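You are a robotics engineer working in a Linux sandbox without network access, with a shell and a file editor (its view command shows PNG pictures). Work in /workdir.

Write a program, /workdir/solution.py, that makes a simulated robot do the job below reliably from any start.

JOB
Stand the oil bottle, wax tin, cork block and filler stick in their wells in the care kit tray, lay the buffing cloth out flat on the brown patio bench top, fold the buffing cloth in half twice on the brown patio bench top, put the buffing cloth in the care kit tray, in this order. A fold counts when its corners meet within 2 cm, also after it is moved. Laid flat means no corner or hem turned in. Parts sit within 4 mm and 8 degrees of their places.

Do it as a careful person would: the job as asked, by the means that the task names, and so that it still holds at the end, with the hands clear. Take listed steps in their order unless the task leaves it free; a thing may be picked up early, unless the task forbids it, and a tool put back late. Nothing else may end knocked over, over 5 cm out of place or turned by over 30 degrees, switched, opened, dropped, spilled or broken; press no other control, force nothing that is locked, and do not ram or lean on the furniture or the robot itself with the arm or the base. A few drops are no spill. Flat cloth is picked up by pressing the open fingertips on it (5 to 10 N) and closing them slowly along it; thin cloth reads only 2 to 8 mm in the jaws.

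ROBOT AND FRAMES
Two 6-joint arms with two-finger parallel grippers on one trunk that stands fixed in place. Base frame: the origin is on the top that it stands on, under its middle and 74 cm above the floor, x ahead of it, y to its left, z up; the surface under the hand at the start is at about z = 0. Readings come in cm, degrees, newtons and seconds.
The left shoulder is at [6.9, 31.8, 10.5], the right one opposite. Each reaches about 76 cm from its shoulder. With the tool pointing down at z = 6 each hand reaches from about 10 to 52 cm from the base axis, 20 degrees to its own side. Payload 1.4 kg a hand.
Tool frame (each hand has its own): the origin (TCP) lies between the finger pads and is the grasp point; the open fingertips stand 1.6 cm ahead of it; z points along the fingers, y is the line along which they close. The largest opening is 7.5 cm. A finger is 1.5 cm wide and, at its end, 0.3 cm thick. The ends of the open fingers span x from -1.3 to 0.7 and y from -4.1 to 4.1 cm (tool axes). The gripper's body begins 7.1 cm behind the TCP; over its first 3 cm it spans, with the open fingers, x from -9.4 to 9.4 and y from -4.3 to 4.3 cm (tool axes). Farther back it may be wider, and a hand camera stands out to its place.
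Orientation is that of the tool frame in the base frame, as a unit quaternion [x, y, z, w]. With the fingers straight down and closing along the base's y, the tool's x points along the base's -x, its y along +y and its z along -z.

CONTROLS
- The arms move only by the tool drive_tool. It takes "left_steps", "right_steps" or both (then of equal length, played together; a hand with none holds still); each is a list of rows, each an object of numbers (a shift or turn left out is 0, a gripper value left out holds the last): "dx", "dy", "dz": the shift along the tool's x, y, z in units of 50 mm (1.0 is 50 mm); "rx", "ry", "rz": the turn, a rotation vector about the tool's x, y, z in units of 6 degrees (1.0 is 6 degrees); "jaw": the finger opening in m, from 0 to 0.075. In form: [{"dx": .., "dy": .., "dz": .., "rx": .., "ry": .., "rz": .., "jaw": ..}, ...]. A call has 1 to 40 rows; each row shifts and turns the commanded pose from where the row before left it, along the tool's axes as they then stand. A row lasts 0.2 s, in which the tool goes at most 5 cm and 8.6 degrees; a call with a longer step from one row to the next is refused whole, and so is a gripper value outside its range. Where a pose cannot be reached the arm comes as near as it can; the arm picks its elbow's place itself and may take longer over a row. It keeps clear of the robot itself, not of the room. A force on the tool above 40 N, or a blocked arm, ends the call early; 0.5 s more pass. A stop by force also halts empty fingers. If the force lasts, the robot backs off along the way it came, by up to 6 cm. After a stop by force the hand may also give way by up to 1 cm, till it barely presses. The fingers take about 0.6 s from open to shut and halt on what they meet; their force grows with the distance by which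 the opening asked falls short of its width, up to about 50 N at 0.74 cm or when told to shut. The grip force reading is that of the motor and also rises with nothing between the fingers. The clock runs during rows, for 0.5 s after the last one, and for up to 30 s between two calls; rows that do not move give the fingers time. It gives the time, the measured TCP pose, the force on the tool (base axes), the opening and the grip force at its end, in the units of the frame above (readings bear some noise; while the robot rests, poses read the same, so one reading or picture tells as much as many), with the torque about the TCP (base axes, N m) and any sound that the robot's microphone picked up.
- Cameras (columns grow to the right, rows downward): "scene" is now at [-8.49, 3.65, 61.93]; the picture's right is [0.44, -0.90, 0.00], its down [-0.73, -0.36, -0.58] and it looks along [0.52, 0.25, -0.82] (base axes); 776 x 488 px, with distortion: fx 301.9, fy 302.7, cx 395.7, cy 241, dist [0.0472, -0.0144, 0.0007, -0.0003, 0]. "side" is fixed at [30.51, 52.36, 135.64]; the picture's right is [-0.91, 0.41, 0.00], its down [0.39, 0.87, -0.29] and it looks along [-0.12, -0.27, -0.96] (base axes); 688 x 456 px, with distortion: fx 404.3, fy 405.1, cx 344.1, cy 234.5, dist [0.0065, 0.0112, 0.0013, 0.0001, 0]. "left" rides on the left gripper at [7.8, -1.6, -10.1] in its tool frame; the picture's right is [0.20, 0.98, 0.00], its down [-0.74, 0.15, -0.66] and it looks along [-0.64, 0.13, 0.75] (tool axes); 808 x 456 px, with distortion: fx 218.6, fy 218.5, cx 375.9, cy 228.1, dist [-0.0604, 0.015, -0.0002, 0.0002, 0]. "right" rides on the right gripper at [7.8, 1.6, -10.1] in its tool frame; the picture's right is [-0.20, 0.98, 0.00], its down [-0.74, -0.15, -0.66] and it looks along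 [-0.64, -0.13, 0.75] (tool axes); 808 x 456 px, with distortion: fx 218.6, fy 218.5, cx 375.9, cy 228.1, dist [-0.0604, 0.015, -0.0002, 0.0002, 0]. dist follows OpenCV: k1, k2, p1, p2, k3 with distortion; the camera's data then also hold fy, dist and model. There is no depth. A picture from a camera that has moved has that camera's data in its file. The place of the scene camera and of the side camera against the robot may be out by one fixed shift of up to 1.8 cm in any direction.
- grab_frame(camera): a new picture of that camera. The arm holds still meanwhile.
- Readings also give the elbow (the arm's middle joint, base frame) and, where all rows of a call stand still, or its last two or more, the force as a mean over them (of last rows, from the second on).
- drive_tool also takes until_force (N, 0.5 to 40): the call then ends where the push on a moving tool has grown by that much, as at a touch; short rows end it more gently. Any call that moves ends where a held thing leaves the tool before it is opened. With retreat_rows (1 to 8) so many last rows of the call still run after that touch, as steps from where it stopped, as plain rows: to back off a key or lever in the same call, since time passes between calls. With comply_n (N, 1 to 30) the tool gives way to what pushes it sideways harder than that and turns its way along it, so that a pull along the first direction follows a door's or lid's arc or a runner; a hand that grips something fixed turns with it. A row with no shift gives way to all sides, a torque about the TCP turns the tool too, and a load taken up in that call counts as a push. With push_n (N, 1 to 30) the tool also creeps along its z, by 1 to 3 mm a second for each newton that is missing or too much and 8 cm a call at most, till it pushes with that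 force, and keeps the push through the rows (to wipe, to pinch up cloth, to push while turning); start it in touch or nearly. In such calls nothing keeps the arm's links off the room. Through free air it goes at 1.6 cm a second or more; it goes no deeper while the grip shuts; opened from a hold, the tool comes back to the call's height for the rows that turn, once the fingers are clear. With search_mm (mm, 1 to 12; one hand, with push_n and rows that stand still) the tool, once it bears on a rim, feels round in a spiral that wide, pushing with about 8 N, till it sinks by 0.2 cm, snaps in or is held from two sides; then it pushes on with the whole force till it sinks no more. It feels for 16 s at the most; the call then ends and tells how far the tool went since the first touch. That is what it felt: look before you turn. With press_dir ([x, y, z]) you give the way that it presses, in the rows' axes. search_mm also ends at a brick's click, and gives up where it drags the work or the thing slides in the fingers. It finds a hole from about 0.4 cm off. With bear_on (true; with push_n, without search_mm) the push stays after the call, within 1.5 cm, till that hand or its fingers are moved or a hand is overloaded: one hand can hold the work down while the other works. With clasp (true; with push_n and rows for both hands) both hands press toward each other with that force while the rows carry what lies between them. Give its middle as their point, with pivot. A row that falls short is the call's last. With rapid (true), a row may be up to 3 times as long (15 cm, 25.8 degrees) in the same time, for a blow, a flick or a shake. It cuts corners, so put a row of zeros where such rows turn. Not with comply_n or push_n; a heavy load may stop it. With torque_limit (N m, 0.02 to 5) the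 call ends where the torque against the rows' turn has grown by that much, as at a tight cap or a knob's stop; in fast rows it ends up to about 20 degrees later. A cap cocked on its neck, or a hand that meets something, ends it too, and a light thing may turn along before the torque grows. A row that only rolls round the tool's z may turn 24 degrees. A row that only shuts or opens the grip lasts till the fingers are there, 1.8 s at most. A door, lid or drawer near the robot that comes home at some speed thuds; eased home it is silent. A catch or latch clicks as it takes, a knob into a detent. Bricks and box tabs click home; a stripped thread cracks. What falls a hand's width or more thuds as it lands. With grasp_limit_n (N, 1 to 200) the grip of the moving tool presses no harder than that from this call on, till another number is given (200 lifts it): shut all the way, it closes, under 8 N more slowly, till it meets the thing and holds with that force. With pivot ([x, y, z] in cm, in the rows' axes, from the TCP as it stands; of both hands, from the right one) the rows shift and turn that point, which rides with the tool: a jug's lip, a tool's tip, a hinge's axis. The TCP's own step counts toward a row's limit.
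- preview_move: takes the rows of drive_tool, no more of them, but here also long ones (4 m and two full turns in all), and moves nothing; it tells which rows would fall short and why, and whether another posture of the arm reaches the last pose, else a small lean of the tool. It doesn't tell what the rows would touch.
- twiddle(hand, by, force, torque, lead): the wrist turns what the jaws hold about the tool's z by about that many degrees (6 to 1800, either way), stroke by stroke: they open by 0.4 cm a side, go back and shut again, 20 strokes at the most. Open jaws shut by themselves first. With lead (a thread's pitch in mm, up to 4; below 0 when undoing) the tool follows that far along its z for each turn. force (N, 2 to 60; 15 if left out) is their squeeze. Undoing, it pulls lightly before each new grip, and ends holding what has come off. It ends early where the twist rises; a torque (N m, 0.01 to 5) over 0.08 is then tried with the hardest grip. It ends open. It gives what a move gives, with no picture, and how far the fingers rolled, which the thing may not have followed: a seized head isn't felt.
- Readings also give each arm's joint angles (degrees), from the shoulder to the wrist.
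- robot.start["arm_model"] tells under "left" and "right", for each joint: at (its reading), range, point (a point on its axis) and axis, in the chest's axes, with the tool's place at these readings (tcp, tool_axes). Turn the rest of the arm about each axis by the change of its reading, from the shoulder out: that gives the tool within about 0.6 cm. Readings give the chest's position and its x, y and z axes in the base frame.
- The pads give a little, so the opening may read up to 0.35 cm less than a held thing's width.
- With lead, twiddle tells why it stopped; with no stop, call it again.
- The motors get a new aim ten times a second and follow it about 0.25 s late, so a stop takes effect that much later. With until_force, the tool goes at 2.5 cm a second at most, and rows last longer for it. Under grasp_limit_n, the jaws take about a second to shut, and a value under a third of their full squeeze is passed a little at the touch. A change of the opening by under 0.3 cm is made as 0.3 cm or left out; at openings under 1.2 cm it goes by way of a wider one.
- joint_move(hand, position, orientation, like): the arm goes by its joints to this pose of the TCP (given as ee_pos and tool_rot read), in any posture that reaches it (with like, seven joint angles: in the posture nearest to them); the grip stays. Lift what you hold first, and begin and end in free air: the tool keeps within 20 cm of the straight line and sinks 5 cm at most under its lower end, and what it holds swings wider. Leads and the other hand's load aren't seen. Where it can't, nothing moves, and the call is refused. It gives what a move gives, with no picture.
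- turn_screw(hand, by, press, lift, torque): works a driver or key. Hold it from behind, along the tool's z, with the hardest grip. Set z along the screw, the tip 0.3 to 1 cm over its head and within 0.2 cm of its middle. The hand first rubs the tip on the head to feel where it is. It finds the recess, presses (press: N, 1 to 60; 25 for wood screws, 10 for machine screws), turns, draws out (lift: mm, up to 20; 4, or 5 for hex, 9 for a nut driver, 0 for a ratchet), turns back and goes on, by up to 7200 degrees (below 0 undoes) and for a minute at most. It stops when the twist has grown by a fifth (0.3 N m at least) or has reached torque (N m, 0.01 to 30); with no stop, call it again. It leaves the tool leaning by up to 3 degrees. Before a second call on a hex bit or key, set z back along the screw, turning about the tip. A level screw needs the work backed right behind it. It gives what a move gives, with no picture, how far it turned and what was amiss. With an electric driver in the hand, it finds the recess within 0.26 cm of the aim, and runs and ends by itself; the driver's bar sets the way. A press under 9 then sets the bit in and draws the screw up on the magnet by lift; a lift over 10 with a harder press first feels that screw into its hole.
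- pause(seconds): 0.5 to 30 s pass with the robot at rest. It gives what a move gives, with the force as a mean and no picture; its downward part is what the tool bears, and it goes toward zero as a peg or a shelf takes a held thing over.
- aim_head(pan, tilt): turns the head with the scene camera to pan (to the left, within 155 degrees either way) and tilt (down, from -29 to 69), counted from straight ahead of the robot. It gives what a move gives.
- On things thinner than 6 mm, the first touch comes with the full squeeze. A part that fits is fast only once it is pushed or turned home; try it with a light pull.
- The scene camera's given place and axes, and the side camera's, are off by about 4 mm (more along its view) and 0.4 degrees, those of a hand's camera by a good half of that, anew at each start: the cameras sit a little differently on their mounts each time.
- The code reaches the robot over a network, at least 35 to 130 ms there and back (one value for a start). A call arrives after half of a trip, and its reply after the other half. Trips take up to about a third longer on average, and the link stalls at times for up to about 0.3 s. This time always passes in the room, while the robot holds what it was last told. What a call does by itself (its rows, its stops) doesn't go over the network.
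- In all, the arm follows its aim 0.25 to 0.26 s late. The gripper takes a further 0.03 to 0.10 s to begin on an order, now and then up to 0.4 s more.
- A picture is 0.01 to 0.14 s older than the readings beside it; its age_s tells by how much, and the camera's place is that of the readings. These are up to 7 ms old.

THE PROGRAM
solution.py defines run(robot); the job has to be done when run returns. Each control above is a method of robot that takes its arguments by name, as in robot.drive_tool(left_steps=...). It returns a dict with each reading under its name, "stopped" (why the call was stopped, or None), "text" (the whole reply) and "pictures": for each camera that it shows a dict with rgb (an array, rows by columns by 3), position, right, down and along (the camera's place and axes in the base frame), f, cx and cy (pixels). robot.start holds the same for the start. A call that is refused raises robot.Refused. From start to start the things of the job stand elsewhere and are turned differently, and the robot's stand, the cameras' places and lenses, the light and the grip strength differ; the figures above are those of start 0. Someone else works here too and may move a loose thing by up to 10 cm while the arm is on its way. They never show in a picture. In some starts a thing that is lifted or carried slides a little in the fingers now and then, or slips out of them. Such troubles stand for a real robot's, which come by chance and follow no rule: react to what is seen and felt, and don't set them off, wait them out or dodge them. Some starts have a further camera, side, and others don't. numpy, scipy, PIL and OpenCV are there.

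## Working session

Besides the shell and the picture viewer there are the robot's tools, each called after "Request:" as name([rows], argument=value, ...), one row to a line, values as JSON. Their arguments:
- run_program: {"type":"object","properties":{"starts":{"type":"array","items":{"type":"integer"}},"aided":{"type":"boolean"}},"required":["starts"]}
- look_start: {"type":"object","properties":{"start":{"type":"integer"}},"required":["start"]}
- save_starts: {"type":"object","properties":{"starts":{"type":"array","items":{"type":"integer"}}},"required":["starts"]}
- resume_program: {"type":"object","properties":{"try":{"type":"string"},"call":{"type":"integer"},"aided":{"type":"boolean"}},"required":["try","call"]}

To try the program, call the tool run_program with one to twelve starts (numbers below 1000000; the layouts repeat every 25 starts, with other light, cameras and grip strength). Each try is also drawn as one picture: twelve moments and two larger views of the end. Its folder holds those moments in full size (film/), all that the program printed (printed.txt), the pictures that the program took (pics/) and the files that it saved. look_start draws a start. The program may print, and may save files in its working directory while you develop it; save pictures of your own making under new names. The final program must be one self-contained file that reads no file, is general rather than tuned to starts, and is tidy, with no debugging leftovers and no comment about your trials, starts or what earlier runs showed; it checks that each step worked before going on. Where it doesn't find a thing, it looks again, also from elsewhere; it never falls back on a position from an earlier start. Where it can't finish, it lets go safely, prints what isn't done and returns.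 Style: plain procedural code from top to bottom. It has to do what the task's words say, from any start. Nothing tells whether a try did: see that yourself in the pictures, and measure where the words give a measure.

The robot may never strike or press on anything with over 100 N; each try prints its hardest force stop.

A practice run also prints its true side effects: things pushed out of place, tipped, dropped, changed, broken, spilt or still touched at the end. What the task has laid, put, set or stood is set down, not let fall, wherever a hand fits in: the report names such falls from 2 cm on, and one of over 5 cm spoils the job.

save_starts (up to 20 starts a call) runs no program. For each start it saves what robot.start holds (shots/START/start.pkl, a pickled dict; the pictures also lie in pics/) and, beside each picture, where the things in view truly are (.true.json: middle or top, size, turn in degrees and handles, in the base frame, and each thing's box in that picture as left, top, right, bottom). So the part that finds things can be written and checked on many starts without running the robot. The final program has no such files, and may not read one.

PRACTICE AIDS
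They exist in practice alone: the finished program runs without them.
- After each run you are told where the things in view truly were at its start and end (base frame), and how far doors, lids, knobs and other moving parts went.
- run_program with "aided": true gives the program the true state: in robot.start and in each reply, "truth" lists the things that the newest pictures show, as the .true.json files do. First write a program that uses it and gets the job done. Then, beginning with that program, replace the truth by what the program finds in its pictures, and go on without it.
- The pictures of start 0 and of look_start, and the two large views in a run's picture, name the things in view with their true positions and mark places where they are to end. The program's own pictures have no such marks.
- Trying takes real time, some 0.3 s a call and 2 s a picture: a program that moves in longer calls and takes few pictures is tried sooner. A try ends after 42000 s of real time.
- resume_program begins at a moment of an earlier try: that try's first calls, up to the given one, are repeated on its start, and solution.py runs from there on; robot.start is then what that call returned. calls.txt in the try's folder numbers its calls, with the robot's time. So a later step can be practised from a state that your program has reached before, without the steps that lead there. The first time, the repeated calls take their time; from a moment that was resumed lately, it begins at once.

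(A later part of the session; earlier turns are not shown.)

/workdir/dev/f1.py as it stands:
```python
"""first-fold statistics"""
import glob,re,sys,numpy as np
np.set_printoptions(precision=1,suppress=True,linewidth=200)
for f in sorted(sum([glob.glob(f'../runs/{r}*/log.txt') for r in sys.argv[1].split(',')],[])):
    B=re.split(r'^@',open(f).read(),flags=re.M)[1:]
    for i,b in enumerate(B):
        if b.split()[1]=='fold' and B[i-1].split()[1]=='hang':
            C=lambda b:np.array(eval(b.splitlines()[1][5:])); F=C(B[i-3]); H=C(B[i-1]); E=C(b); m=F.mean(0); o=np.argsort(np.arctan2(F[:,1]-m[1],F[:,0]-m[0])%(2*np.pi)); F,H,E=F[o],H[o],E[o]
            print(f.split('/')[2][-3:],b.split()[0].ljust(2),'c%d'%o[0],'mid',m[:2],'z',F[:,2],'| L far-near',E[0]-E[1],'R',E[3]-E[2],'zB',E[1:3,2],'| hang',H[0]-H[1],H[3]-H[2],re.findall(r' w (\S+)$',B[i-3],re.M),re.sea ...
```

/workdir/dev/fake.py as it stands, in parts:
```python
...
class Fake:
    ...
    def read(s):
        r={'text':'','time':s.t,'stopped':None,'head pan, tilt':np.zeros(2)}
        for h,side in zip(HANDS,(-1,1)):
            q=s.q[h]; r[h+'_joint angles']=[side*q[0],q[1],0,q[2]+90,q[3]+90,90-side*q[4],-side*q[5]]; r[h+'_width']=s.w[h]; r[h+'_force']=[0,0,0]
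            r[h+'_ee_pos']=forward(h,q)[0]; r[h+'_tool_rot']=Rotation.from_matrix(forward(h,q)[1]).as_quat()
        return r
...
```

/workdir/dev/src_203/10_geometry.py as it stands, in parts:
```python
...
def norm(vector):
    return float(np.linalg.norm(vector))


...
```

```bash
cd /workdir/dev; cat > st.py <<'E'
import sys,glob,re,numpy as np
np.set_printoptions(precision=1,suppress=True,linewidth=200)
for f in sorted(glob.glob(f'/workdir/runs/{sys.argv[1]}*/log.txt')):
    L=open(f).read().splitlines(); o=None; print('==',f.split('/')[-2])
    for l,n in zip(L,L[1:]):
        if l.startswith('@') and l.split()[1] in('stow','sshut','sin'):
            C=np.array(eval(n[5:]))
            if o is None: o=np.argsort(C[:,2])
            C=C[o]; m=re.search(r'sides \[(.*?)\]',l)
            print('  ',l.split()[1].ljust(5),l.split()[3],C[0],*(C[1:]-C[0]),'MAX %.1f'%max(np.linalg.norm(a-b) for a in C for b in C),m[1] if m else '',l.split(' w ')[1])
E
python3 st.py 203
```

```text
== 203_start173
== 203_start174
   stow  681 [ 55.3 -29.7   0.1] [-0.3 -0.7  0.8] [-1.   0.7  1. ] [-0.3 -0.3  1.9] MAX 1.9 16.7 18.5 18.7 19.3 [1.57, 1.44]
   stow  689 [ 27.5 -36.    0.1] [-0.9  0.   0.8] [0.2 1.2 1.1] [-1.2  0.5  1.7] MAX 2.1 18.  18.1 19.  17.  [1.57, 7.49]
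   stow  697 [ 20.7 -33.3   0.1] [-0.8  0.4  0.7] [0.6 1.  1. ] [-0.9  0.9  1.6] MAX 2.0 17.6 18.  18.9 17.2 [1.57, 7.49]
   sshut 711 [ 20.6 -33.4   0.1] [-0.8  0.4  0.7] [0.7 1.  1. ] [-0.8  0.9  1.6] MAX 2.0  [0.38, 7.49]
   sin   718 [20.2  8.3  0.7] [-0.7  0.1  0.6] [0.7 0.4 0.9] [-0.7  0.6  1.4] MAX 1.7  [2.18, 7.49]
   stow  720 [20.2  8.3  0.7] [-0.7  0.1  0.6] [0.7 0.4 0.9] [-0.7  0.6  1.4] MAX 1.7 17.6 17.4 18.4 18.  [2.18, 7.49]
== 203_start175
   stow  418 [ 53.6 -29.8   0.1] [-0.7  0.2  0.4] [ 0.  -0.7  1.1] [ 0.5 -0.2  1.2] MAX 1.5 17.9 18.6 17.6 19.  [1.57, 1.46]
   stow  426 [ 32.1 -35.8   0.1] [-0.4  0.6  0.3] [-0.7 -0.4  0.8] [ 0.2 -0.5  1. ] MAX 1.4 18.  17.7 19.  17.5 [1.57, 7.51]
   stow  434 [ 27.9 -34.8   0.1] [-0.3  0.7  0.2] [-1.7 -0.1  0.4] [ 0.  -0.5  1.1] MAX 1.9 17.8 17.8 19.6 17.4 [1.57, 7.51]
   stow  442 [ 22.5 -32.9   0.1] [0.  0.8 0.2] [-1.9  0.8  0.1] [-0.2 -0.5  0.9] MAX 2.3 17.5 17.7 19.6 17.6 [1.57, 7.51]
   sshut 456 [ 22.5 -33.5   0.1] [-0.1  0.8  0.2] [-1.9  0.8  0.1] [-0.2 -0.5  0.9] MAX 2.3  [0.59, 7.51]
   sin   463 [20.5  9.5  0.7] [0.1 0.7 0.3] [-1.8  0.8  0.1] [-0.3 -0.7  0.9] MAX 2.3  [2.16, 7.51]
   stow  465 [20.5  9.5  0.7] [0.1 0.7 0.3] [-1.8  0.8  0.1] [-0.3 -0.7  0.9] MAX 2.3 16.9 17.8 19.8 14.5 [2.16, 7.51]
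== 203_start176
   stow  424 [ 55.4 -29.1   0.1] [-1.2 -1.3  0. ] [-1.4 -1.5  0. ] [ 0.1 -0.2  0.5] MAX 2.1 18.7 18.6 17.4 18.  [1.57, 1.45]
   stow  432 [ 26.4 -35.9   0.1] [-1.5  0.8  0. ] [-1.8  1.   0. ] [-0.7  0.3  0.8] MAX 2.1 18.5 17.4 18.  17.8 [1.57, 7.5]
   stow  440 [ 23.2 -33.9   0.1] [-1.3  1.   0. ] [-1.6  1.3  0. ] [-0.6  0.3  0.7] MAX 2.1 18.6 17.4 18.1 17.8 [1.57, 7.5]
   sshut 454 [ 23.2 -34.    0.1] [-1.4  1.   0. ] [-1.6  1.3  0. ] [-0.8  0.5  0.8] MAX 2.1  [0.49, 7.5]
   sin   461 [21.2  8.5  0.8] [-1.   1.  -0.1] [-1.4  1.4 -0.1] [-0.7  0.5  0.7] MAX 2.0  [2.18, 7.5]
   stow  463 [21.2  8.5  0.8] [-1.   1.  -0.1] [-1.4  1.4 -0.1] [-0.7  0.5  0.7] MAX 2.0 18.  17.3 18.2 16.5 [2.18, 7.5]
== 203_start177
   stow  606 [ 53.1 -30.2   0.1] [-1.3 -1.5  0. ] [0.2 1.2 0.2] [-0.7 -0.8  0.6] MAX 3.1 17.8 17.8 18.  19.5 [1.57, 1.45]
   stow  614 [ 20.  -33.3   0.1] [-1.5  1.3  0. ] [ 1.1 -0.2  0.2] [-0.9  0.9  0.7] MAX 3.0 17.9 18.1 19.2 17.  [1.57, 7.51]
   sshut 628 [ 19.9 -33.4   0.1] [-1.4  1.2  0. ] [ 1.2 -0.3  0.2] [-0.9  0.9  0.7] MAX 3.0  [0.55, 7.51]
   sin   635 [21.1  7.6  0.7] [-1.5  0.8  0. ] [ 1.  -0.2  0.2] [-1.1  0.9  0.6] MAX 2.7  [2.15, 7.51]
   stow  637 [21.1  7.6  0.7] [-1.5  0.8  0. ] [ 1.  -0.2  0.2] [-1.1  0.9  0.6] MAX 2.7 18.  17.8 19.3 17.6 [2.15, 7.51]
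== 203_start178
   stow  652 [ 53.9 -30.6   0.1] [-0.5 -0.7  0. ] [0.  0.1 0.3] [0.5 1.  0.3] MAX 2.0 18.1 18.9 17.  18.6 [1.56, 1.41]
   stow  660 [ 27.6 -36.1   0.1] [-0.9  0.2  0. ] [-0.3  0.3  0.3] [1.1 0.  0.3] MAX 2.0 18.1 17.1 18.6 17.6 [1.56, 7.49]
   stow  668 [ 23.5 -34.4   0.1] [-0.9  0.5  0. ] [-0.3  0.5  0.2] [ 1.1 -0.2  0.3] MAX 2.1 18.2 17.4 18.4 17.5 [1.56, 7.49]
   stow  676 [ 21.7 -33.4   0.1] [-0.9  0.5  0. ] [-0.3  0.4  0.2] [ 1.  -0.4  0.3] MAX 2.1 18.5 17.4 18.  17.7 [1.56, 7.49]
   sshut 690 [ 21.5 -34.    0.1] [-0.8  0.5  0. ] [-0.3  0.5  0.2] [ 1.  -0.4  0.3] MAX 2.0  [0.34, 7.49]
   sin   697 [19.5 14.8  0.7] [-0.8  0.7  0. ] [-0.4  0.6  0.3] [ 1.  -0.4  0.4] MAX 2.1  [2.24, 7.49]
   stow  699 [19.5 14.8  0.7] [-0.8  0.7  0. ] [-0.4  0.6  0.3] [ 1.  -0.4  0.4] MAX 2.1 18.1 17.8 18.2 18.4 [2.24, 7.49]
== 203_start179
   stow  452 [ 53.4 -28.9   0.1] [-0.1 -0.1  0.1] [ 0.  -0.8  0.2] [ 0.6 -0.1  0.4] MAX 0.9 17.8 18.8 17.4 19.  [1.59, 1.46]
   stow  460 [ 28.5 -35.    0.1] [-0.3  0.1  0.1] [-0.7 -0.4  0.2] [ 0.  -0.4  0.4] MAX 0.8 17.9 17.2 19.1 17.5 [1.59, 7.45]
   stow  468 [ 21.1 -32.3   0.1] [-0.2  0.1  0.1] [-0.9 -0.1  0.1] [-0.2 -0.4  0.4] MAX 0.9 17.6 17.3 18.9 17.3 [1.59, 7.45]
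   sshut 482 [ 21.1 -32.5   0.1] [-0.2  0.1  0.1] [-0.9 -0.1  0.1] [-0.4 -0.4  0.4] MAX 0.9  [1.22, 7.45]
   sin   489 [20.3  8.9  0.7] [-0.1  0.2  0.1] [-0.9  0.7  0.2] [-0.5  0.8  0.5] MAX 1.2  [2.19, 7.45]
   stow  491 [20.3  8.9  0.7] [-0.1  0.2  0.1] [-0.9  0.7  0.2] [-0.5  0.8  0.5] MAX 1.2 17.6 17.7 18.2 17.1 [2.19, 7.45]
== 203_start180
   stow  421 [ 52.4 -30.3   0.1] [0.5 0.3 0.1] [-0.3 -1.3  0.5] [ 0.  -1.1  0.6] MAX 1.8 18.2 18.6 17.4 19.5 [1.64, 1.45]
   stow  429 [ 21.7 -33.1   0.1] [ 0.4 -0.5  0.1] [-1.3  0.2  0.7] [-1.2  0.   0.8] MAX 1.9 18.2 17.4 19.6 17.6 [1.64, 7.5]
   sshut 443 [ 21.7 -33.2   0.1] [ 0.4 -0.4  0.1] [-1.4  0.2  0.7] [-1.3  0.1  0.9] MAX 2.0  [0.34, 7.5]
   sin   450 [20.5  6.8  0.7] [0.2 0.1 0.2] [-1.3  1.3  1. ] [-1.7  2.9  0.5] MAX 3.4  [2.23, 7.5]
   stow  452 [20.5  6.8  0.7] [0.2 0.1 0.2] [-1.3  1.3  1. ] [-1.7  2.9  0.5] MAX 3.4 17.  19.6 19.5 17.1 [2.23, 7.5]
== 203_start181
== 203_start182
   stow  422 [ 53.7 -30.6   0.1] [-0.7 -1.3  0.1] [-0.5 -0.1  0.1] [-0.2 -0.7  0.4] MAX 1.5 17.7 18.6 17.1 19.9 [1.6, 1.43]
   stow  430 [ 32.3 -36.    0.1] [-1.5 -0.3  0.1] [-0.5  0.3  0.1] [-1.  -0.2  0.5] MAX 1.5 18.  17.4 19.8 17.6 [1.6, 7.5]
   stow  438 [ 27.6 -35.1   0.1] [-1.5  0.1  0. ] [-0.3  0.4  0.1] [-1.1  0.1  0.4] MAX 1.5 17.7 17.6 19.8 17.6 [1.6, 7.5]
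   stow  446 [ 22.7 -33.5   0.1] [-1.4  0.5  0. ] [-0.2  0.5  0.1] [-1.2  0.4  0.4] MAX 1.5 17.7 17.6 19.5 17.6 [1.6, 7.5]
   sshut 460 [ 22.6 -33.8   0.1] [-1.3  0.6  0.1] [-0.2  0.5  0.1] [-1.1  0.7  0.4] MAX 1.4  [0.34, 7.5]
   sin   467 [20.   5.9  0.7] [-0.6  2.8  0.3] [0.  0.2 0.2] [-0.2  2.7  0.6] MAX 2.9  [2.14, 7.5]
   stow  469 [20.   5.9  0.7] [-0.6  2.8  0.3] [0.  0.2 0.2] [-0.2  2.7  0.6] MAX 2.9 16.7 18.5 18.8 18.4 [2.14, 7.5]
== 203_start183
   stow  510 [ 52.9 -30.    0.1] [-0.4 -0.3  0. ] [-1.5 -0.5  0. ] [ 0.2 -1.1  1. ] MAX 2.1 18.4 18.4 17.7 19.6 [1.63, 1.44]
   stow  518 [ 20.6 -35.6   0.2] [-0.4  0.3 -0.1] [-1.4  0.5 -0.1] [-1.5 -0.1  0.5] MAX 1.6 17.9 17.5 19.8 17.9 [1.63, 7.49]
   sshut 532 [ 20.6 -35.9   0.2] [-0.4  0.3 -0.1] [-1.4  0.7 -0.1] [-1.7  0.   0.7] MAX 1.8  [0.43, 7.49]
   sin   539 [14.6  3.9  0.9] [-0.2 -0.5 -0.2] [-1.5  0.5 -0.2] [-1.5  0.1  0.5] MAX 1.6  [2.21, 7.49]
   stow  541 [14.6  3.9  0.9] [-0.2 -0.5 -0.2] [-1.5  0.5 -0.2] [-1.5  0.1  0.5] MAX 1.6 17.1 16.6 19.7 16.7 [2.21, 7.49]
== 203_start184
```

```bash
cd /workdir; grep -n -A14 " moved " runs/203_start181/log.txt | cut -c1-200 | head -64; echo; grep -n -B12 -A3 "held by its middle" runs/203_start178/log.txt | cut -c1-200
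```

```text
217:@13 moved call 437 t 941 open 0.95 cover 1.01 sides [35.2 35.5 33.9 35.9] gaps [0.6 0.5 0.8 0.8] shear 0.0 pairs [33.5 34.4 34.7 35.  48.4 48.9] w [0.0, 0.0]
218-   C [[49.7, -3.1, 0.2], [15.3, -4.1, 0.1], [15.1, -37.6, 0.1], [49.8, -38.1, 0.5]]
219-aim left [0.34 0.36 0.  ] [-0.08  0.23 -0.14 -0.14] 85 0.3
220-aim right [ 1.27 -0.51  0.  ] [ 0.06 -0.04 -0.17  0.03] 76 0.3
221-  centre left 17.2 18.4 -0.3
222-  centre right 16.3 18.6 -0.9
223-@14 centred call 444 t 950 open 0.95 pairs [33.5 34.4 34.7 35.  48.4 48.9] w [4.43, 4.43]
224-   C [[49.7, -3.1, 0.2], [15.3, -4.1, 0.1], [15.1, -37.6, 0.1], [49.8, -38.1, 0.5]]
225-  press {'left': 7.0, 'right': 7.0} (array([-0. , -0.1,  0.2]), [4.8, -5.9, 13.8]) (array([-0.1,  0.2, -0.3]), [0.4, -1.8, 9.1])
226-  pinch left [33.2 -4.9] yaw -88 tilt 0 off [0.1 0.1 0.1] w 0.29
227-  pinch right [ 33.3 -37.4] yaw -268 tilt 0 off [-0.3  0.1 -0.3] w 0.29
228-  tent [[12.7, 15.4], [13.2, 12.9]]
229-@15 tent call 455 t 968 open 0.74 pairs [26.1 27.  34.  34.8 43.  43.9] w [0.29, 0.29]
230-   C [[44.9, -2.8, 0.1], [18.0, -5.4, 0.2], [20.5, -39.3, 0.1], [46.5, -37.6, 0.4]]
231-TROUBLE the cloth isn't held by its middle
--
256:@19 moved call 510 t 1108 open 0.96 cover 1.03 sides [35.3 35.6 34.5 35.6] gaps [0.6 0.5 0.5 0.6] shear -0.1 pairs [34.3 34.5 35.  35.1 49.1 49.2] w [0.0, 0.0]
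257-   C [[49.6, -0.9, 0.1], [15.3, -4.7, 0.2], [18.5, -38.9, 0.1], [53.4, -35.8, 0.2]]
258-aim left [0.19 0.39 0.  ] [-0.25  0.02 -0.02 -0.14] 83 0.2
259-aim right [ 1.15 -0.59  0.  ] [ 0.27  0.05 -0.15  0.31] 83 0.4
260-  centre left 17.5 18.7 -0.2
261-  centre right 16.9 18.0 -0.6
262-@20 centred call 517 t 1116 open 0.96 pairs [34.3 34.5 35.  35.1 49.1 49.2] w [4.43, 4.36]
263-   C [[49.6, -0.9, 0.1], [15.3, -4.7, 0.2], [18.5, -38.9, 0.1], [53.4, -35.8, 0.2]]
264-  press {'left': 7.0, 'right': 7.0} (array([-0. , -0.1,  0.1]), [0.8, 1.5, 10.4]) (array([-0.1,  0. , -0.3]), [0.6, -0.5, 7.1])
265-  pinch left [33.3 -4.3] yaw -83 tilt 0 off [-0.1  0.   0.2] w 0.22
266-  pinch right [ 36.5 -36.5] yaw -263 tilt 0 off [-0.3  0.1 -0.3] w 0.29
267-  tent [[12.4, 15.4], [13.4, 12.6]]
268-@21 tent call 528 t 1134 open 0.74 pairs [25.8 26.7 34.5 35.1 43.4 43.8] w [0.22, 0.29]
269-   C [[44.6, -1.1, 0.1], [18.3, -5.9, 0.2], [24.3, -39.9, 0.1], [49.8, -35.8, 0.2]]
270-TROUBLE the cloth isn't held by its middle
--
285:@24 moved call 563 t 1225 open 0.96 cover 1.02 sides [35.1 35.6 34.5 35.7] gaps [0.6 0.5 0.5 0.7] shear 0.3 pairs [34.1 34.5 35.  35.3 48.9 49.3] w [0.0, 0.0]
286-   C [[49.4, -0.8, 0.1], [15.2, -5.0, 0.1], [18.2, -39.0, 0.1], [53.3, -35.6, 0.2]]
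287-aim left [0.19 0.42 0.  ] [-0.19  0.08 -0.07 -0.11] 83 0.3
288-aim right [ 1.14 -0.54  0.  ] [ 0.18  0.09 -0.11  0.23] 83 0.3
289-  centre left 17.3 18.7 -0.3
290-  centre right 16.5 18.6 -0.6
291-@25 centred call 570 t 1233 open 0.96 pairs [34.1 34.5 35.  35.3 48.9 49.3] w [4.43, 4.43]
292-   C [[49.4, -0.8, 0.1], [15.2, -5.0, 0.1], [18.2, -39.0, 0.1], [53.3, -35.6, 0.2]]
293-  press {'left': 7.0, 'right': 7.0} (array([-0. ,  0.1,  0.1]), [3.5, -2.2, 13.5]) (array([-0.2,  0.1, -0.3]), [1.2, -1.5, 10.0])
294-  pinch left [33.1 -4.3] yaw -83 tilt 0 off [-0.2  0.1  0.1] w 0.22
295-  pinch right [ 36.3 -36.5] yaw -263 tilt 0 off [-0.5 -0.1 -0.3] w 0.22
296-  tent [[12.5, 15.6], [13.1, 12.6]]
297-@26 tent call 581 t 1247 open 0.74 pairs [25.6 27.1 34.3 35.2 43.2 44. ] w [0.22, 0.22]
298-   C [[44.5, -1.1, 0.1], [17.9, -6.1, 0.1], [23.8, -39.9, 0.3], [49.1, -36.0, 0.2]]
299-TROUBLE the cloth isn't held by its middle
--
321:@30 moved call 626 t 1363 open 0.97 cover 1.03 sides [35.1 35.7 34.7 35.7] gaps [0.9 0.6 0.6 0.5] shear 0.1 pairs [34.  34.2 35.1 35.4 48.9 49.2] w [0.0, 0.0]
322-   C [[48.7, -0.9, 0.1], [14.9, -4.8, 0.2], [17.4, -38.9, 0.2], [52.7, -35.8, 0.2]]
323-aim left [0.18 0.42 0.  ] [-0.22  0.05 -0.03  0.04] 82 0.2
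324-aim right [ 1.14 -0.55  0.  ] [ 0.21  0.09 -0.1   0.22] 83 0.3
325-  centre left 17.4 18.5 -0.2
326-  centre right 16.6 18.6 -0.5
327-@31 centred call 633 t 1371 open 0.97 pairs [34.  34.2 35.1 35.4 48.9 49.2] w [4.36, 4.36]
328-   C [[48.7, -0.9, 0.1], [14.9, -4.8, 0.2], [17.4, -38.9, 0.2], [52.7, -35.8, 0.2]]
329-  press {'left': 7.0, 'right': 7.0} (array([-0.1, -0. ,  0.1]), [0.9, 2.0, 9.7]) (array([-0.2,  0. , -0.3]), [2.7, 0.0, 10.6])
330-  pinch left [32.5 -4.2] yaw -83 tilt 0 off [-0.1  0.1  0.1] w 0.22
331-  pinch right [ 35.6 -36.6] yaw -263 tilt 0 off [-0.3  0.1 -0.3] w 0.22
332-  tent [[12.1, 15.0], [12.9, 12.4]]
333-@32 tent call 644 t 1385 open 0.72 pairs [25.3 25.9 34.4 35.2 42.9 43.6] w [0.22, 0.22]
334-   C [[43.5, -1.2, 0.1], [18.0, -5.9, 0.2], [23.5, -39.9, 0.3], [48.5, -36.0, 0.2]]
335-TROUBLE the cloth isn't held by its middle
--

258-aim left [0.62 0.1  0.  ] [-0.54  0.39 -0.22 -0.28] 83 0.3
259-aim right [ 1.21 -0.45  0.  ] [ 0.13 -0.03 -0.17 -0.09] 87 0.3
260-  centre left 18.1 17.9 0.3
261-  centre right 16.7 18.2 -0.1
262-@23 centred call 509 t 1071 open 0.96 pairs [33.7 34.2 34.3 35.4 48.1 49.1] w [4.45, 4.33]
263-   C [[19.0, -37.5, 0.1], [16.6, -3.9, 0.1], [50.7, 0.0, 0.2], [53.1, -35.3, 0.5]]
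264-  press {'left': 7.0, 'right': 7.0} (array([ 0. , -0.3,  0.2]), [1.9, 0.5, 11.3]) (array([-0.5,  0.2, -0.4]), [1.0, -1.3, 8.0])
265-  pinch left [34.6 -3. ] yaw -87 tilt 0 off [-0.  -0.1  0.2] w 0.27
266-  pinch right [ 35.7 -35.2] yaw -267 tilt 0 off [-0.4  0.  -0.4] w 0.23
267-  tent [[13.2, 16.1], [12.9, 13.3]]
268-@24 tent call 520 t 1089 open 0.75 pairs [25.7 28.1 33.7 35.2 43.1 44.3] w [0.27, 0.23]
269-   C [[23.9, -38.3, 0.1], [19.1, -4.9, 0.1], [46.8, -0.4, 0.2], [49.4, -35.5, 0.5]]
270:TROUBLE the cloth isn't held by its middle
271-@25 flat call 525 t 1102 open 0.68 cover 0.72
272-   C [[25.3, -40.0, 0.1], [21.4, -6.5, 0.1], [45.6, -2.1, 0.1], [48.7, -36.9, 0.5]]
273-hold 33.2
```

```bash
cd /workdir; for s in 173 177; do grep -n -B4 "TROUBLE right hand out" runs/203_start$s/log.txt | cut -c1-330; done; for s in 173 178; do grep -A2 " fold call" runs/203_start$s/log.txt | cut -c1-200 | grep -v "^@\|^--" | head -12; done; cd dev; python3 f1.py 203
```

```text
281-  press {'left': 6.0} (array([-0.3,  0.1,  0.6]), [1.9, -3.4, 12.7])
282-  call 545
283-# lshut  B [ 55.6 -29.2   0.1] rel [-0.7  0.1  0.3] [-35.    3.8   1.5] [-34.7   3.7   0.7] MAX 35.2 | held-tip [-4.  -1.5  0.1] [-3.7 -1.6 -0.7] z 1.5 w [0.63, 0.25] 
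284-SHORT ["right hand out of reach, approached as far as the arm can: row 4 (row 4: the arm would meet the robot's body; short by 0.9 cm and 7.0 degrees)"] [[26.0, -12.0, 8.0], [24.0, -25.0, 4.0]] [[64.0, 36.0, 0.0, 68.0, 60.0, 82.0, -34.0], [-28.0, 17.0, 0.0, 135.0, 60.0, 30.0, -31.0]]
285:TROUBLE right hand out of reach, approached as far as the arm can: row 4 (row 4: the arm would meet the robot's body; short by 0.9 cm and 7.0 degrees)
210-  press {'left': 6.0} (array([-0.1,  0.3,  0.2]), [0.4, -3.4, 8.9])
211-  call 384
212-# lshut  B [ 56.8 -27.    0.3] rel [-0.4 -2.2  0.2] [-34.2  -0.4   2.2] [-35.4  -0.5   1.4] MAX 35.4 | held-tip [-2.3 -3.8  1.1] [-3.5 -3.9  0.3] z 1.4 w [0.23, 0.23] 
213-SHORT ["right hand out of reach, approached as far as the arm can: row 5 (row 5: the arm would meet the robot's body; short by 0.4 cm and 4.0 degrees)"] [[26.0, -11.0, 8.0], [25.0, -26.0, 4.0]] [[64.0, 39.0, 0.0, 62.0, 65.0, 82.0, -28.0], [-33.0, 19.0, 0.0, 133.0, 64.0, 30.0, -34.0]]
214:TROUBLE right hand out of reach, approached as far as the arm can: row 5 (row 5: the arm would meet the robot's body; short by 0.4 cm and 4.0 degrees)
   C [[42.6, -1.0, 0.1], [42.7, -36.2, 0.1], [42.5, -36.5, 1.0], [42.6, -1.7, 0.4]]
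  press {'left': 5.0, 'right': 5.0} (array([-0. , -0. ,  0.2]), [-2.0, 1.3, 8.9]) (array([-0.5, -0. , -0.3]), [-0.9, 1.1, 6.3])
   C [[56.6, -29.2, 0.1], [21.4, -25.5, 0.1], [21.2, -25.3, 1.0], [55.9, -29.0, 0.4]]
  press {'left': 5.0, 'right': 5.0} (array([ 0.1, -0.3,  0.5]), [2.8, -2.0, 11.0]) (array([-0.4, -0.3, -0.1]), [1.4, 2.3, 5.6])
   C [[56.6, -29.6, 0.1], [21.5, -25.6, 0.1], [21.3, -25.4, 1.0], [56.0, -29.5, 0.4]]
  press {'left': 5.0, 'right': 5.0} (array([0.6, 0.1, 0.5]), [-1.9, 0.2, 8.4]) (array([-0.3, -0.3, -0.2]), [0.0, 0.8, 6.4])
   C [[56.7, -29.4, 0.1], [21.6, -25.7, 0.1], [21.4, -25.5, 1.0], [56.1, -29.3, 0.4]]
  press {'left': 5.0, 'right': 5.0} (array([ 0.3, -0.3,  0.5]), [4.9, -5.0, 10.6]) (array([-0.4, -0.3, -0.2]), [-0.3, 0.6, 5.8])
   C [[56.9, -29.1, 0.1], [21.7, -25.7, 0.1], [21.5, -25.6, 1.0], [56.3, -29.0, 0.4]]
aim right [ 1.22 -1.37  0.  ] [ 0.33  0.12 -0.62 -0.07] 64 0.3
   C [[42.3, -38.2, 0.1], [43.3, -37.4, 0.1], [42.6, -2.1, 0.7], [43.1, -2.7, 0.3]]
  press {'left': 5.0, 'right': 5.0} (array([0.2, 0.1, 0.3]), [0.6, -1.3, 10.2]) (array([-0.6,  0.1, -0.4]), [-0.1, -1.7, 6.4])
   C [[23.8, -27.2, 0.2], [24.7, -28.0, 0.1], [59.7, -27.0, 0.7], [59.1, -27.6, 0.2]]
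  press {'left': 5.0, 'right': 5.0} (array([-0. , -0.1,  0.3]), [2.0, -1.7, 10.0]) (array([-0.4, -0.4, -0.3]), [-0.9, 1.6, 4.4])
   C [[23.8, -27.2, 0.2], [24.5, -27.9, 0.1], [59.6, -27.2, 0.7], [59.1, -27.7, 0.2]]
  press {'left': 5.0, 'right': 5.0} (array([ 0. , -0.1,  0.3]), [2.7, -3.6, 10.0]) (array([-0.4, -0.4, -0.3]), [0.1, 1.1, 4.6])
   C [[23.8, -27.2, 0.2], [24.5, -27.9, 0.1], [59.6, -27.4, 0.7], [59.1, -27.9, 0.2]]
  press {'left': 5.0, 'right': 5.0} (array([-0.1, -0.3,  0.3]), [-7.6, 6.9, 6.1]) (array([-0.4, -0.4, -0.3]), [-0.2, 0.2, 5.3])
   C [[23.8, -27.1, 0.2], [24.5, -27.7, 0.1], [59.7, -27.7, 0.7], [59.1, -28.2, 0.2]]
  press {'left': 5.0, 'right': 5.0} (array([-0.3, -0.2,  0.3]), [2.2, -1.2, 9.9]) (array([-0.4, -0.3, -0.3]), [0.9, -0.7, 4.9])
   C [[23.8, -27.1, 0.2], [24.4, -27.7, 0.1], [59.7, -27.7, 0.7], [59.1, -28.2, 0.3]]
TROUBLE the halved cloth doesn't turn as it should
173 18 c3 mid [ 37.  -17.4] z [0.1 0.6 0.1 1. ] | L far-near [ 0.  -0.7  0.3] R [-0.2 -0.3  0.9] zB [0.1 0.1] | hang [ 0.8 -0.8  1.8] [ 1.2 -0.5  0.7] ['0.27', '0.27'] [[13.5,13.2],[13.4,12.9]]
174 8  c2 mid [ 34.6 -16.9] z [1.  0.2 0.1 3. ] | L far-near [0.  0.5 0.8] R [-1.9  2.   3. ] zB [0.1 0.1] | hang [2.2 0.7 0.3] [4.1 1.4 1.7] ['0.32', '0.22'] [[13.5,14.6],[13.0,13.2]]
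174 28 c3 mid [ 37.3 -16.8] z [1.1 0.1 0.1 0.4] | L far-near [-0.7 -0.9  1. ] R [ 0.1 -0.2  0.4] zB [0.1 0.1] | hang [ 0.7 -0.4  1.8] [ 0.4 -0.3  0.8] ['0.22', '0.22'] [[14.5,14.4],[13.4,13.3]]
175 11 c3 mid [ 37.1 -17.2] z [1.1 0.3 0.1 0.1] | L far-near [-0.4 -0.7  1.3] R [-1.3 -0.8 -0.2] zB [0.1 0.3] | hang [ 1.6 -1.1  1.5] [-0.3 -1.5  1.4] ['0.27', '0.24'] [[15.1,14.7],[12.6,13.1]]
176 12 c0 mid [ 37.5 -18. ] z [0.1 0.1 0.3 0.6] | L far-near [-1.2  1.2 -0.1] R [0.9 1.2 0.6] zB [0.2 0.1] | hang [1.  2.  0.9] [ 0.9  0.9 -0.7] ['0.28', '0.28'] [[13.3,14.3],[13.4,11.9]]
177 12 c1 mid [ 37.2 -17.8] z [0.1 0.1 0.1 0.7] | L far-near [-2.2  0.4 -0.2] R [0.1 1.  0.8] zB [0.5 0.1] | hang [-0.4  0.1  2.7] [1.7 0.5 0.8] ['0.29', '0.26'] [[12.5,14.1],[12.9,12.9]]
177 25 c1 mid [ 37.  -17.6] z [0.1 0.3 0.1 0.7] | L far-near [-1.5  0.1  0.2] R [0.  0.1 0.7] zB [0.1 0.1] | hang [ 2.1 -0.7  2.5] [ 1.  -0.8  0.7] ['0.26', '0.26'] [[13.8,14.8],[13.3,13.1]]
178 12 c2 mid [ 35.8 -16.2] z [0.1 0.1 0.1 0.1] | L far-near [-0.5  0.6  0.4] R [1.  0.8 0. ] zB [0.3 0.1] | hang [0.9 0.8 0.7] [ 0.4  0.8 -0.8] ['0.42', '0.3'] [[13.6,14.6],[13.2,12.4]]
178 30 c2 mid [ 36.4 -17.6] z [0.5 0.1 0.1 0.1] | L far-near [-1.2  0.7  0.3] R [0.2 0.5 0.5] zB [0.1 0.6] | hang [0.8 0.5 0.6] [2.3 0.2 0.7] ['0.3', '0.23'] [[13.1,14.3],[12.8,12.8]]
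179 14 c1 mid [ 37.1 -17.8] z [0.1 0.1 0.1 0.3] | L far-near [ 0.  -0.1  0.2] R [-0.2  0.2  0.7] zB [0.1 0.1] | hang [0.6 0.  1. ] [ 0.3 -0.2  0.9] ['0.22', '0.27'] [[14.1,14.5],[13.7,13.2]]
180 13 c0 mid [ 36.8 -17. ] z [0.1 0.1 0.1 0.1] | L far-near [-0.4  0.5  0.1] R [-0.2  0.4  0.2] zB [0.1 0.1] | hang [-0.2  0.9  2.3] [-0.2 -0.3  0.7] ['0.21', '0.27'] [[14.3,14.7],[13.5,13.1]]
182 14 c3 mid [ 38.2 -17. ] z [0.1 0.1 0.1 0.4] | L far-near [ 0.  -0.8  0.2] R [-0.1  0.   0.4] zB [0.1 0.1] | hang [-0.4 -1.9  1.5] [ 0.2 -0.2  0.8] ['0.27', '0.26'] [[14.4,14.5],[13.0,13.5]]
183 18 c0 mid [ 33.  -20.4] z [0.1 0.1 0.1 1.2] | L far-near [-0.4  0.4  0.1] R [-0.9  1.5  0.9] zB [0.1 0.5] | hang [-0.1  1.   1.7] [1.3 1.3 1.4] ['0.22', '0.22'] [[14.1,14.7],[13.1,12.9]]
184 11 c2 mid [ 35.6 -17.1] z [0.1 0.2 0.1 1.6] | L far-near [ 0.  -0.3  0.2] R [-1.   0.8  1.9] zB [0.1 0.3] | hang [0.2 0.4 0.9] [1.8 0.3 1.4] ['0.23', '0.21'] [[14.1,14.5],[13.3,12.9]]
```

```bash
cd /workdir/dev; cat > f2.py <<'E'
import sys,glob,re,numpy as np
np.set_printoptions(precision=1,suppress=True,linewidth=200)
for f in sorted(glob.glob(f'/workdir/runs/{sys.argv[1]}*/log.txt')):
    L=open(f).read().splitlines()
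    for i,l in enumerate(L):
        if l.startswith('@') and l.split()[1]=='centred':
            P=[x for x in L[i:i+14] if x.startswith('  pinch')][:2]; T=[x for x in L[i:i+14] if x.startswith('  tent')]
            if not T: continue
            T=np.array(eval(T[0][6:])); C=np.array(eval(L[i+1][5:]))
            j=next((j for j in range(i,min(len(L),i+25)) if L[j].startswith('@') and L[j].split()[1]=='fold'),None)
            o=np.argsort(-C[:,1]); out=[]
            for k,(p,pair) in enumerate(zip(P,(o[:2],o[2:]))):
                m=re.findall(r'\[(.*?)\]',p); x=float(m[0].split()[0]); off=float(m[1].split()[0]); pair=sorted(pair,key=lambda n:-C[n,0])
                r=np.array(eval(L[j+1][5:])) if j else None
                out.append('%s x %.1f tilt %2s cmd-true %5.2f off %5.2f tent %5.1f res %s'%('LR'[k],x,p.split('tilt')[1].split()[0],x-C[pair,0].mean(),off,T[k,0]-T[k,1],(r[pair[0]]-r[pair[1]]) if j else '-'))
            print(f.split('/')[-2][-3:],out[0].ljust(80),out[1])
E
python3 f2.py 203; python3 f2.py 153
```

```text
173 L x 38.9 tilt  4 cmd-true  1.35 off -0.20 tent   0.3 res [ 0.  -0.7  0.3]        R x 38.0 tilt  0 cmd-true  1.45 off -0.60 tent   0.5 res [-0.2 -0.3  0.9]
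174 L x 33.3 tilt  0 cmd-true  0.95 off -0.10 tent  -1.1 res [0.  0.5 0.8]           R x 38.1 tilt  0 cmd-true  1.20 off -0.60 tent  -0.2 res [-1.9  2.   3. ]
174 L x 37.9 tilt  4 cmd-true  0.95 off  0.00 tent   0.1 res [-0.7 -0.9  1. ]        R x 37.7 tilt  0 cmd-true  0.05 off -0.70 tent   0.1 res [ 0.1 -0.2  0.4]
175 L x 38.3 tilt  4 cmd-true  1.30 off -0.40 tent   0.4 res [-0.4 -0.7  1.3]        R x 37.8 tilt  0 cmd-true  0.60 off -0.20 tent  -0.5 res [-1.3 -0.8 -0.2]
176 L x 38.6 tilt  8 cmd-true  0.75 off -0.30 tent  -1.0 res [-1.2  1.2 -0.1]        R x 37.6 tilt  0 cmd-true  0.35 off -0.50 tent   1.5 res [0.9 1.2 0.6]
177 L x 38.3 tilt  4 cmd-true  1.20 off  0.20 tent  -1.6 res [-2.2  0.4 -0.2]        R x 37.8 tilt  0 cmd-true  0.50 off -0.30 tent   0.0 res [0.1 1.  0.8]
177 L x 38.3 tilt  4 cmd-true  1.40 off -0.20 tent  -1.0 res [-1.5  0.1  0.2]        R x 37.6 tilt  0 cmd-true  0.50 off -0.60 tent   0.2 res [0.  0.1 0.7]
178 L x 34.7 tilt  0 cmd-true  0.65 off -0.40 tent  -1.0 res [-0.5  0.6  0.4]        R x 37.4 tilt  0 cmd-true -0.20 off -0.20 tent   0.8 res [1.  0.8 0. ]
178 L x 34.6 tilt  0 cmd-true  0.95 off -0.00 tent  -2.9 res -                       R x 35.7 tilt  0 cmd-true -0.35 off -0.40 tent  -0.4 res -
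178 L x 37.4 tilt  4 cmd-true  0.70 off -0.40 tent  -1.2 res [-1.2  0.7  0.3]        R x 35.9 tilt  0 cmd-true -0.10 off -0.30 tent   0.0 res [0.2 0.5 0.5]
179 L x 37.6 tilt  0 cmd-true  0.55 off -0.30 tent  -0.4 res [ 0.  -0.1  0.2]        R x 37.8 tilt  0 cmd-true  0.75 off -0.20 tent   0.5 res [-0.2  0.2  0.7]
180 L x 37.8 tilt  0 cmd-true  1.15 off -0.20 tent  -0.4 res [-0.4  0.5  0.1]        R x 37.9 tilt  0 cmd-true  0.90 off -0.30 tent   0.4 res [-0.2  0.4  0.2]
181 L x 33.2 tilt  0 cmd-true  0.70 off  0.10 tent  -2.7 res -                       R x 33.3 tilt  0 cmd-true  0.85 off -0.30 tent   0.3 res -
181 L x 33.3 tilt  0 cmd-true  0.85 off -0.10 tent  -3.0 res -                       R x 36.5 tilt  0 cmd-true  0.55 off -0.30 tent   0.8 res -
181 L x 33.1 tilt  0 cmd-true  0.80 off -0.20 tent  -3.1 res -                       R x 36.3 tilt  0 cmd-true  0.55 off -0.50 tent   0.5 res -
181 L x 32.5 tilt  0 cmd-true  0.70 off -0.10 tent  -2.9 res -                       R x 35.6 tilt  0 cmd-true  0.55 off -0.30 tent   0.5 res -
181 L x 32.5 tilt  0 cmd-true  0.75 off -0.20 tent  -3.2 res -                       R x 36.2 tilt  0 cmd-true  0.60 off -0.40 tent   0.6 res -
182 L x 38.3 tilt  0 cmd-true  0.35 off -0.30 tent  -0.1 res [ 0.  -0.8  0.2]        R x 38.2 tilt  0 cmd-true -0.30 off -0.30 tent  -0.5 res [-0.1  0.   0.4]
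183 L x 32.8 tilt  0 cmd-true  0.75 off -0.20 tent  -0.6 res [-0.4  0.4  0.1]        R x 34.5 tilt  0 cmd-true  0.60 off -0.50 tent   0.2 res [-0.9  1.5  0.9]
184 L x 34.8 tilt  0 cmd-true  0.65 off -0.40 tent  -0.4 res [ 0.  -0.3  0.2]        R x 37.9 tilt  0 cmd-true  0.85 off -0.60 tent   0.4 res [-1.   0.8  1.9]
161 L x 34.0 tilt  8 cmd-true  1.15 off -0.40 tent   0.2 res [0.  0.1 0.1]           R x 36.7 tilt  0 cmd-true  0.50 off -0.30 tent   0.6 res [0.  0.7 0.7]Traceback (most recent call last):
  File "/workdir/dev/f2.py", line 16, in <module>
    print(f.split('/')[-2][-3:],out[0].ljust(80),out[1])
                                                 ~~~^^^
IndexError: list index out of range
```

```bash
cd /workdir/dev; sed -i 's/if not T: continue/if not T or len(P)<2: continue/' f2.py; python3 f2.py 153; grep -n "nudge(spots" src_198/76_fold.py; ls -d src_*; grep -n "nudge(spots" src_*/76_fold.py
```

```text
161 L x 34.0 tilt  8 cmd-true  1.15 off -0.40 tent   0.2 res [0.  0.1 0.1]           R x 36.7 tilt  0 cmd-true  0.50 off -0.30 tent   0.6 res [0.  0.7 0.7]
163 L x 38.3 tilt  0 cmd-true  1.25 off -0.40 tent   0.2 res [-0.4 -0.7  1.4]        R x 38.3 tilt  0 cmd-true  0.95 off -0.60 tent   0.5 res [-0.1 -0.3  0.2]
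164 L x 37.7 tilt  0 cmd-true  0.85 off -0.30 tent   0.1 res [-0.9 -0.8  0.3]        R x 37.6 tilt  0 cmd-true  0.40 off -0.70 tent   0.1 res [-0.2 -0.6  0.3]
164 L x 38.6 tilt  4 cmd-true  1.40 off -0.20 tent   0.6 res [-1.1  0.1  0.9]        R x 34.5 tilt  0 cmd-true  0.60 off -0.70 tent   0.5 res [ 0.1 -0.4  0.3]
166 L x 38.1 tilt  0 cmd-true  1.20 off -0.20 tent   0.0 res [-0.5 -0.5  1.2]        R x 38.0 tilt  0 cmd-true  0.75 off -0.20 tent   0.4 res [0.3 0.1 0.7]
167 L x 35.8 tilt  4 cmd-true  1.40 off -0.50 tent   0.3 res [-0.5 -0.5  1.1]        R x 37.0 tilt  0 cmd-true  0.55 off -0.30 tent   0.2 res [ 0.  -0.4  0.3]
168 L x 38.2 tilt  0 cmd-true  1.85 off -0.40 tent   0.3 res [-0.3  0.1  0.2]        R x 37.6 tilt  0 cmd-true  1.20 off -0.40 tent   0.2 res [ 0.2 -0.3  0.2]
168 L x 38.6 tilt  0 cmd-true  1.60 off  0.10 tent  -2.9 res -                       R x 35.9 tilt  0 cmd-true  1.40 off  0.00 tent   0.1 res -
169 L x 34.4 tilt  0 cmd-true  2.05 off -0.20 tent  -1.8 res [-2.7  0.6  1.7]        R x 37.0 tilt  0 cmd-true  0.90 off -0.50 tent  -0.1 res [0.1 1.4 0.9]
169 L x 37.6 tilt  0 cmd-true  1.00 off -0.10 tent  -0.4 res [-0.2  0.1  0.2]        R x 35.7 tilt  0 cmd-true  1.00 off -0.50 tent   0.1 res [-0.1  0.5  0.1]
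170 L x 38.1 tilt  0 cmd-true  1.30 off -0.30 tent  -0.2 res [-0.3 -0.4  0.2]        R x 38.1 tilt  0 cmd-true  0.80 off -0.40 tent   0.5 res [-0.1  0.2  0.3]
170 L x 38.0 tilt  0 cmd-true  1.35 off -0.40 tent  -0.9 res [6.1 6.  0. ]           R x 36.7 tilt  0 cmd-true  0.60 off -0.40 tent   0.3 res [0.  0.6 0. ]
171 L x 37.8 tilt  4 cmd-true  0.40 off -0.40 tent   0.0 res [ 0.1 -0.5  0.3]        R x 35.6 tilt  0 cmd-true  0.25 off -0.30 tent   0.7 res [ 0.1 -0.1  0.2]
172 L x 34.1 tilt  4 cmd-true  0.85 off -0.10 tent  -0.5 res [7.6 8.2 0. ]           R x 35.9 tilt  0 cmd-true  0.25 off -0.60 tent   0.0 res [-0.3  0.7  0.2]
94:    spots["left"] = nudge(spots["left"], (0.45, 0, 0, 0, 0, 0))
src_198
src_203
src_bak_144
src_bak_153
src_bak_186
src_198/76_fold.py:94:    spots["left"] = nudge(spots["left"], (0.45, 0, 0, 0, 0, 0))
src_203/76_fold.py:94:    spots["left"] = nudge(spots["left"], (0.45, 0, 0, 0, 0, 0))
src_bak_144/76_fold.py:92:    spots["left"] = nudge(spots["left"], (0.45, 0, 0, 0, 0, 0))
src_bak_153/76_fold.py:113:    spots["left"] = nudge(spots["left"], (0.45, 0, 0, 0, 0, 0))
src_bak_186/76_fold.py:113:    spots["left"] = nudge(spots["left"], (0.45, 0, 0, 0, 0, 0))
```

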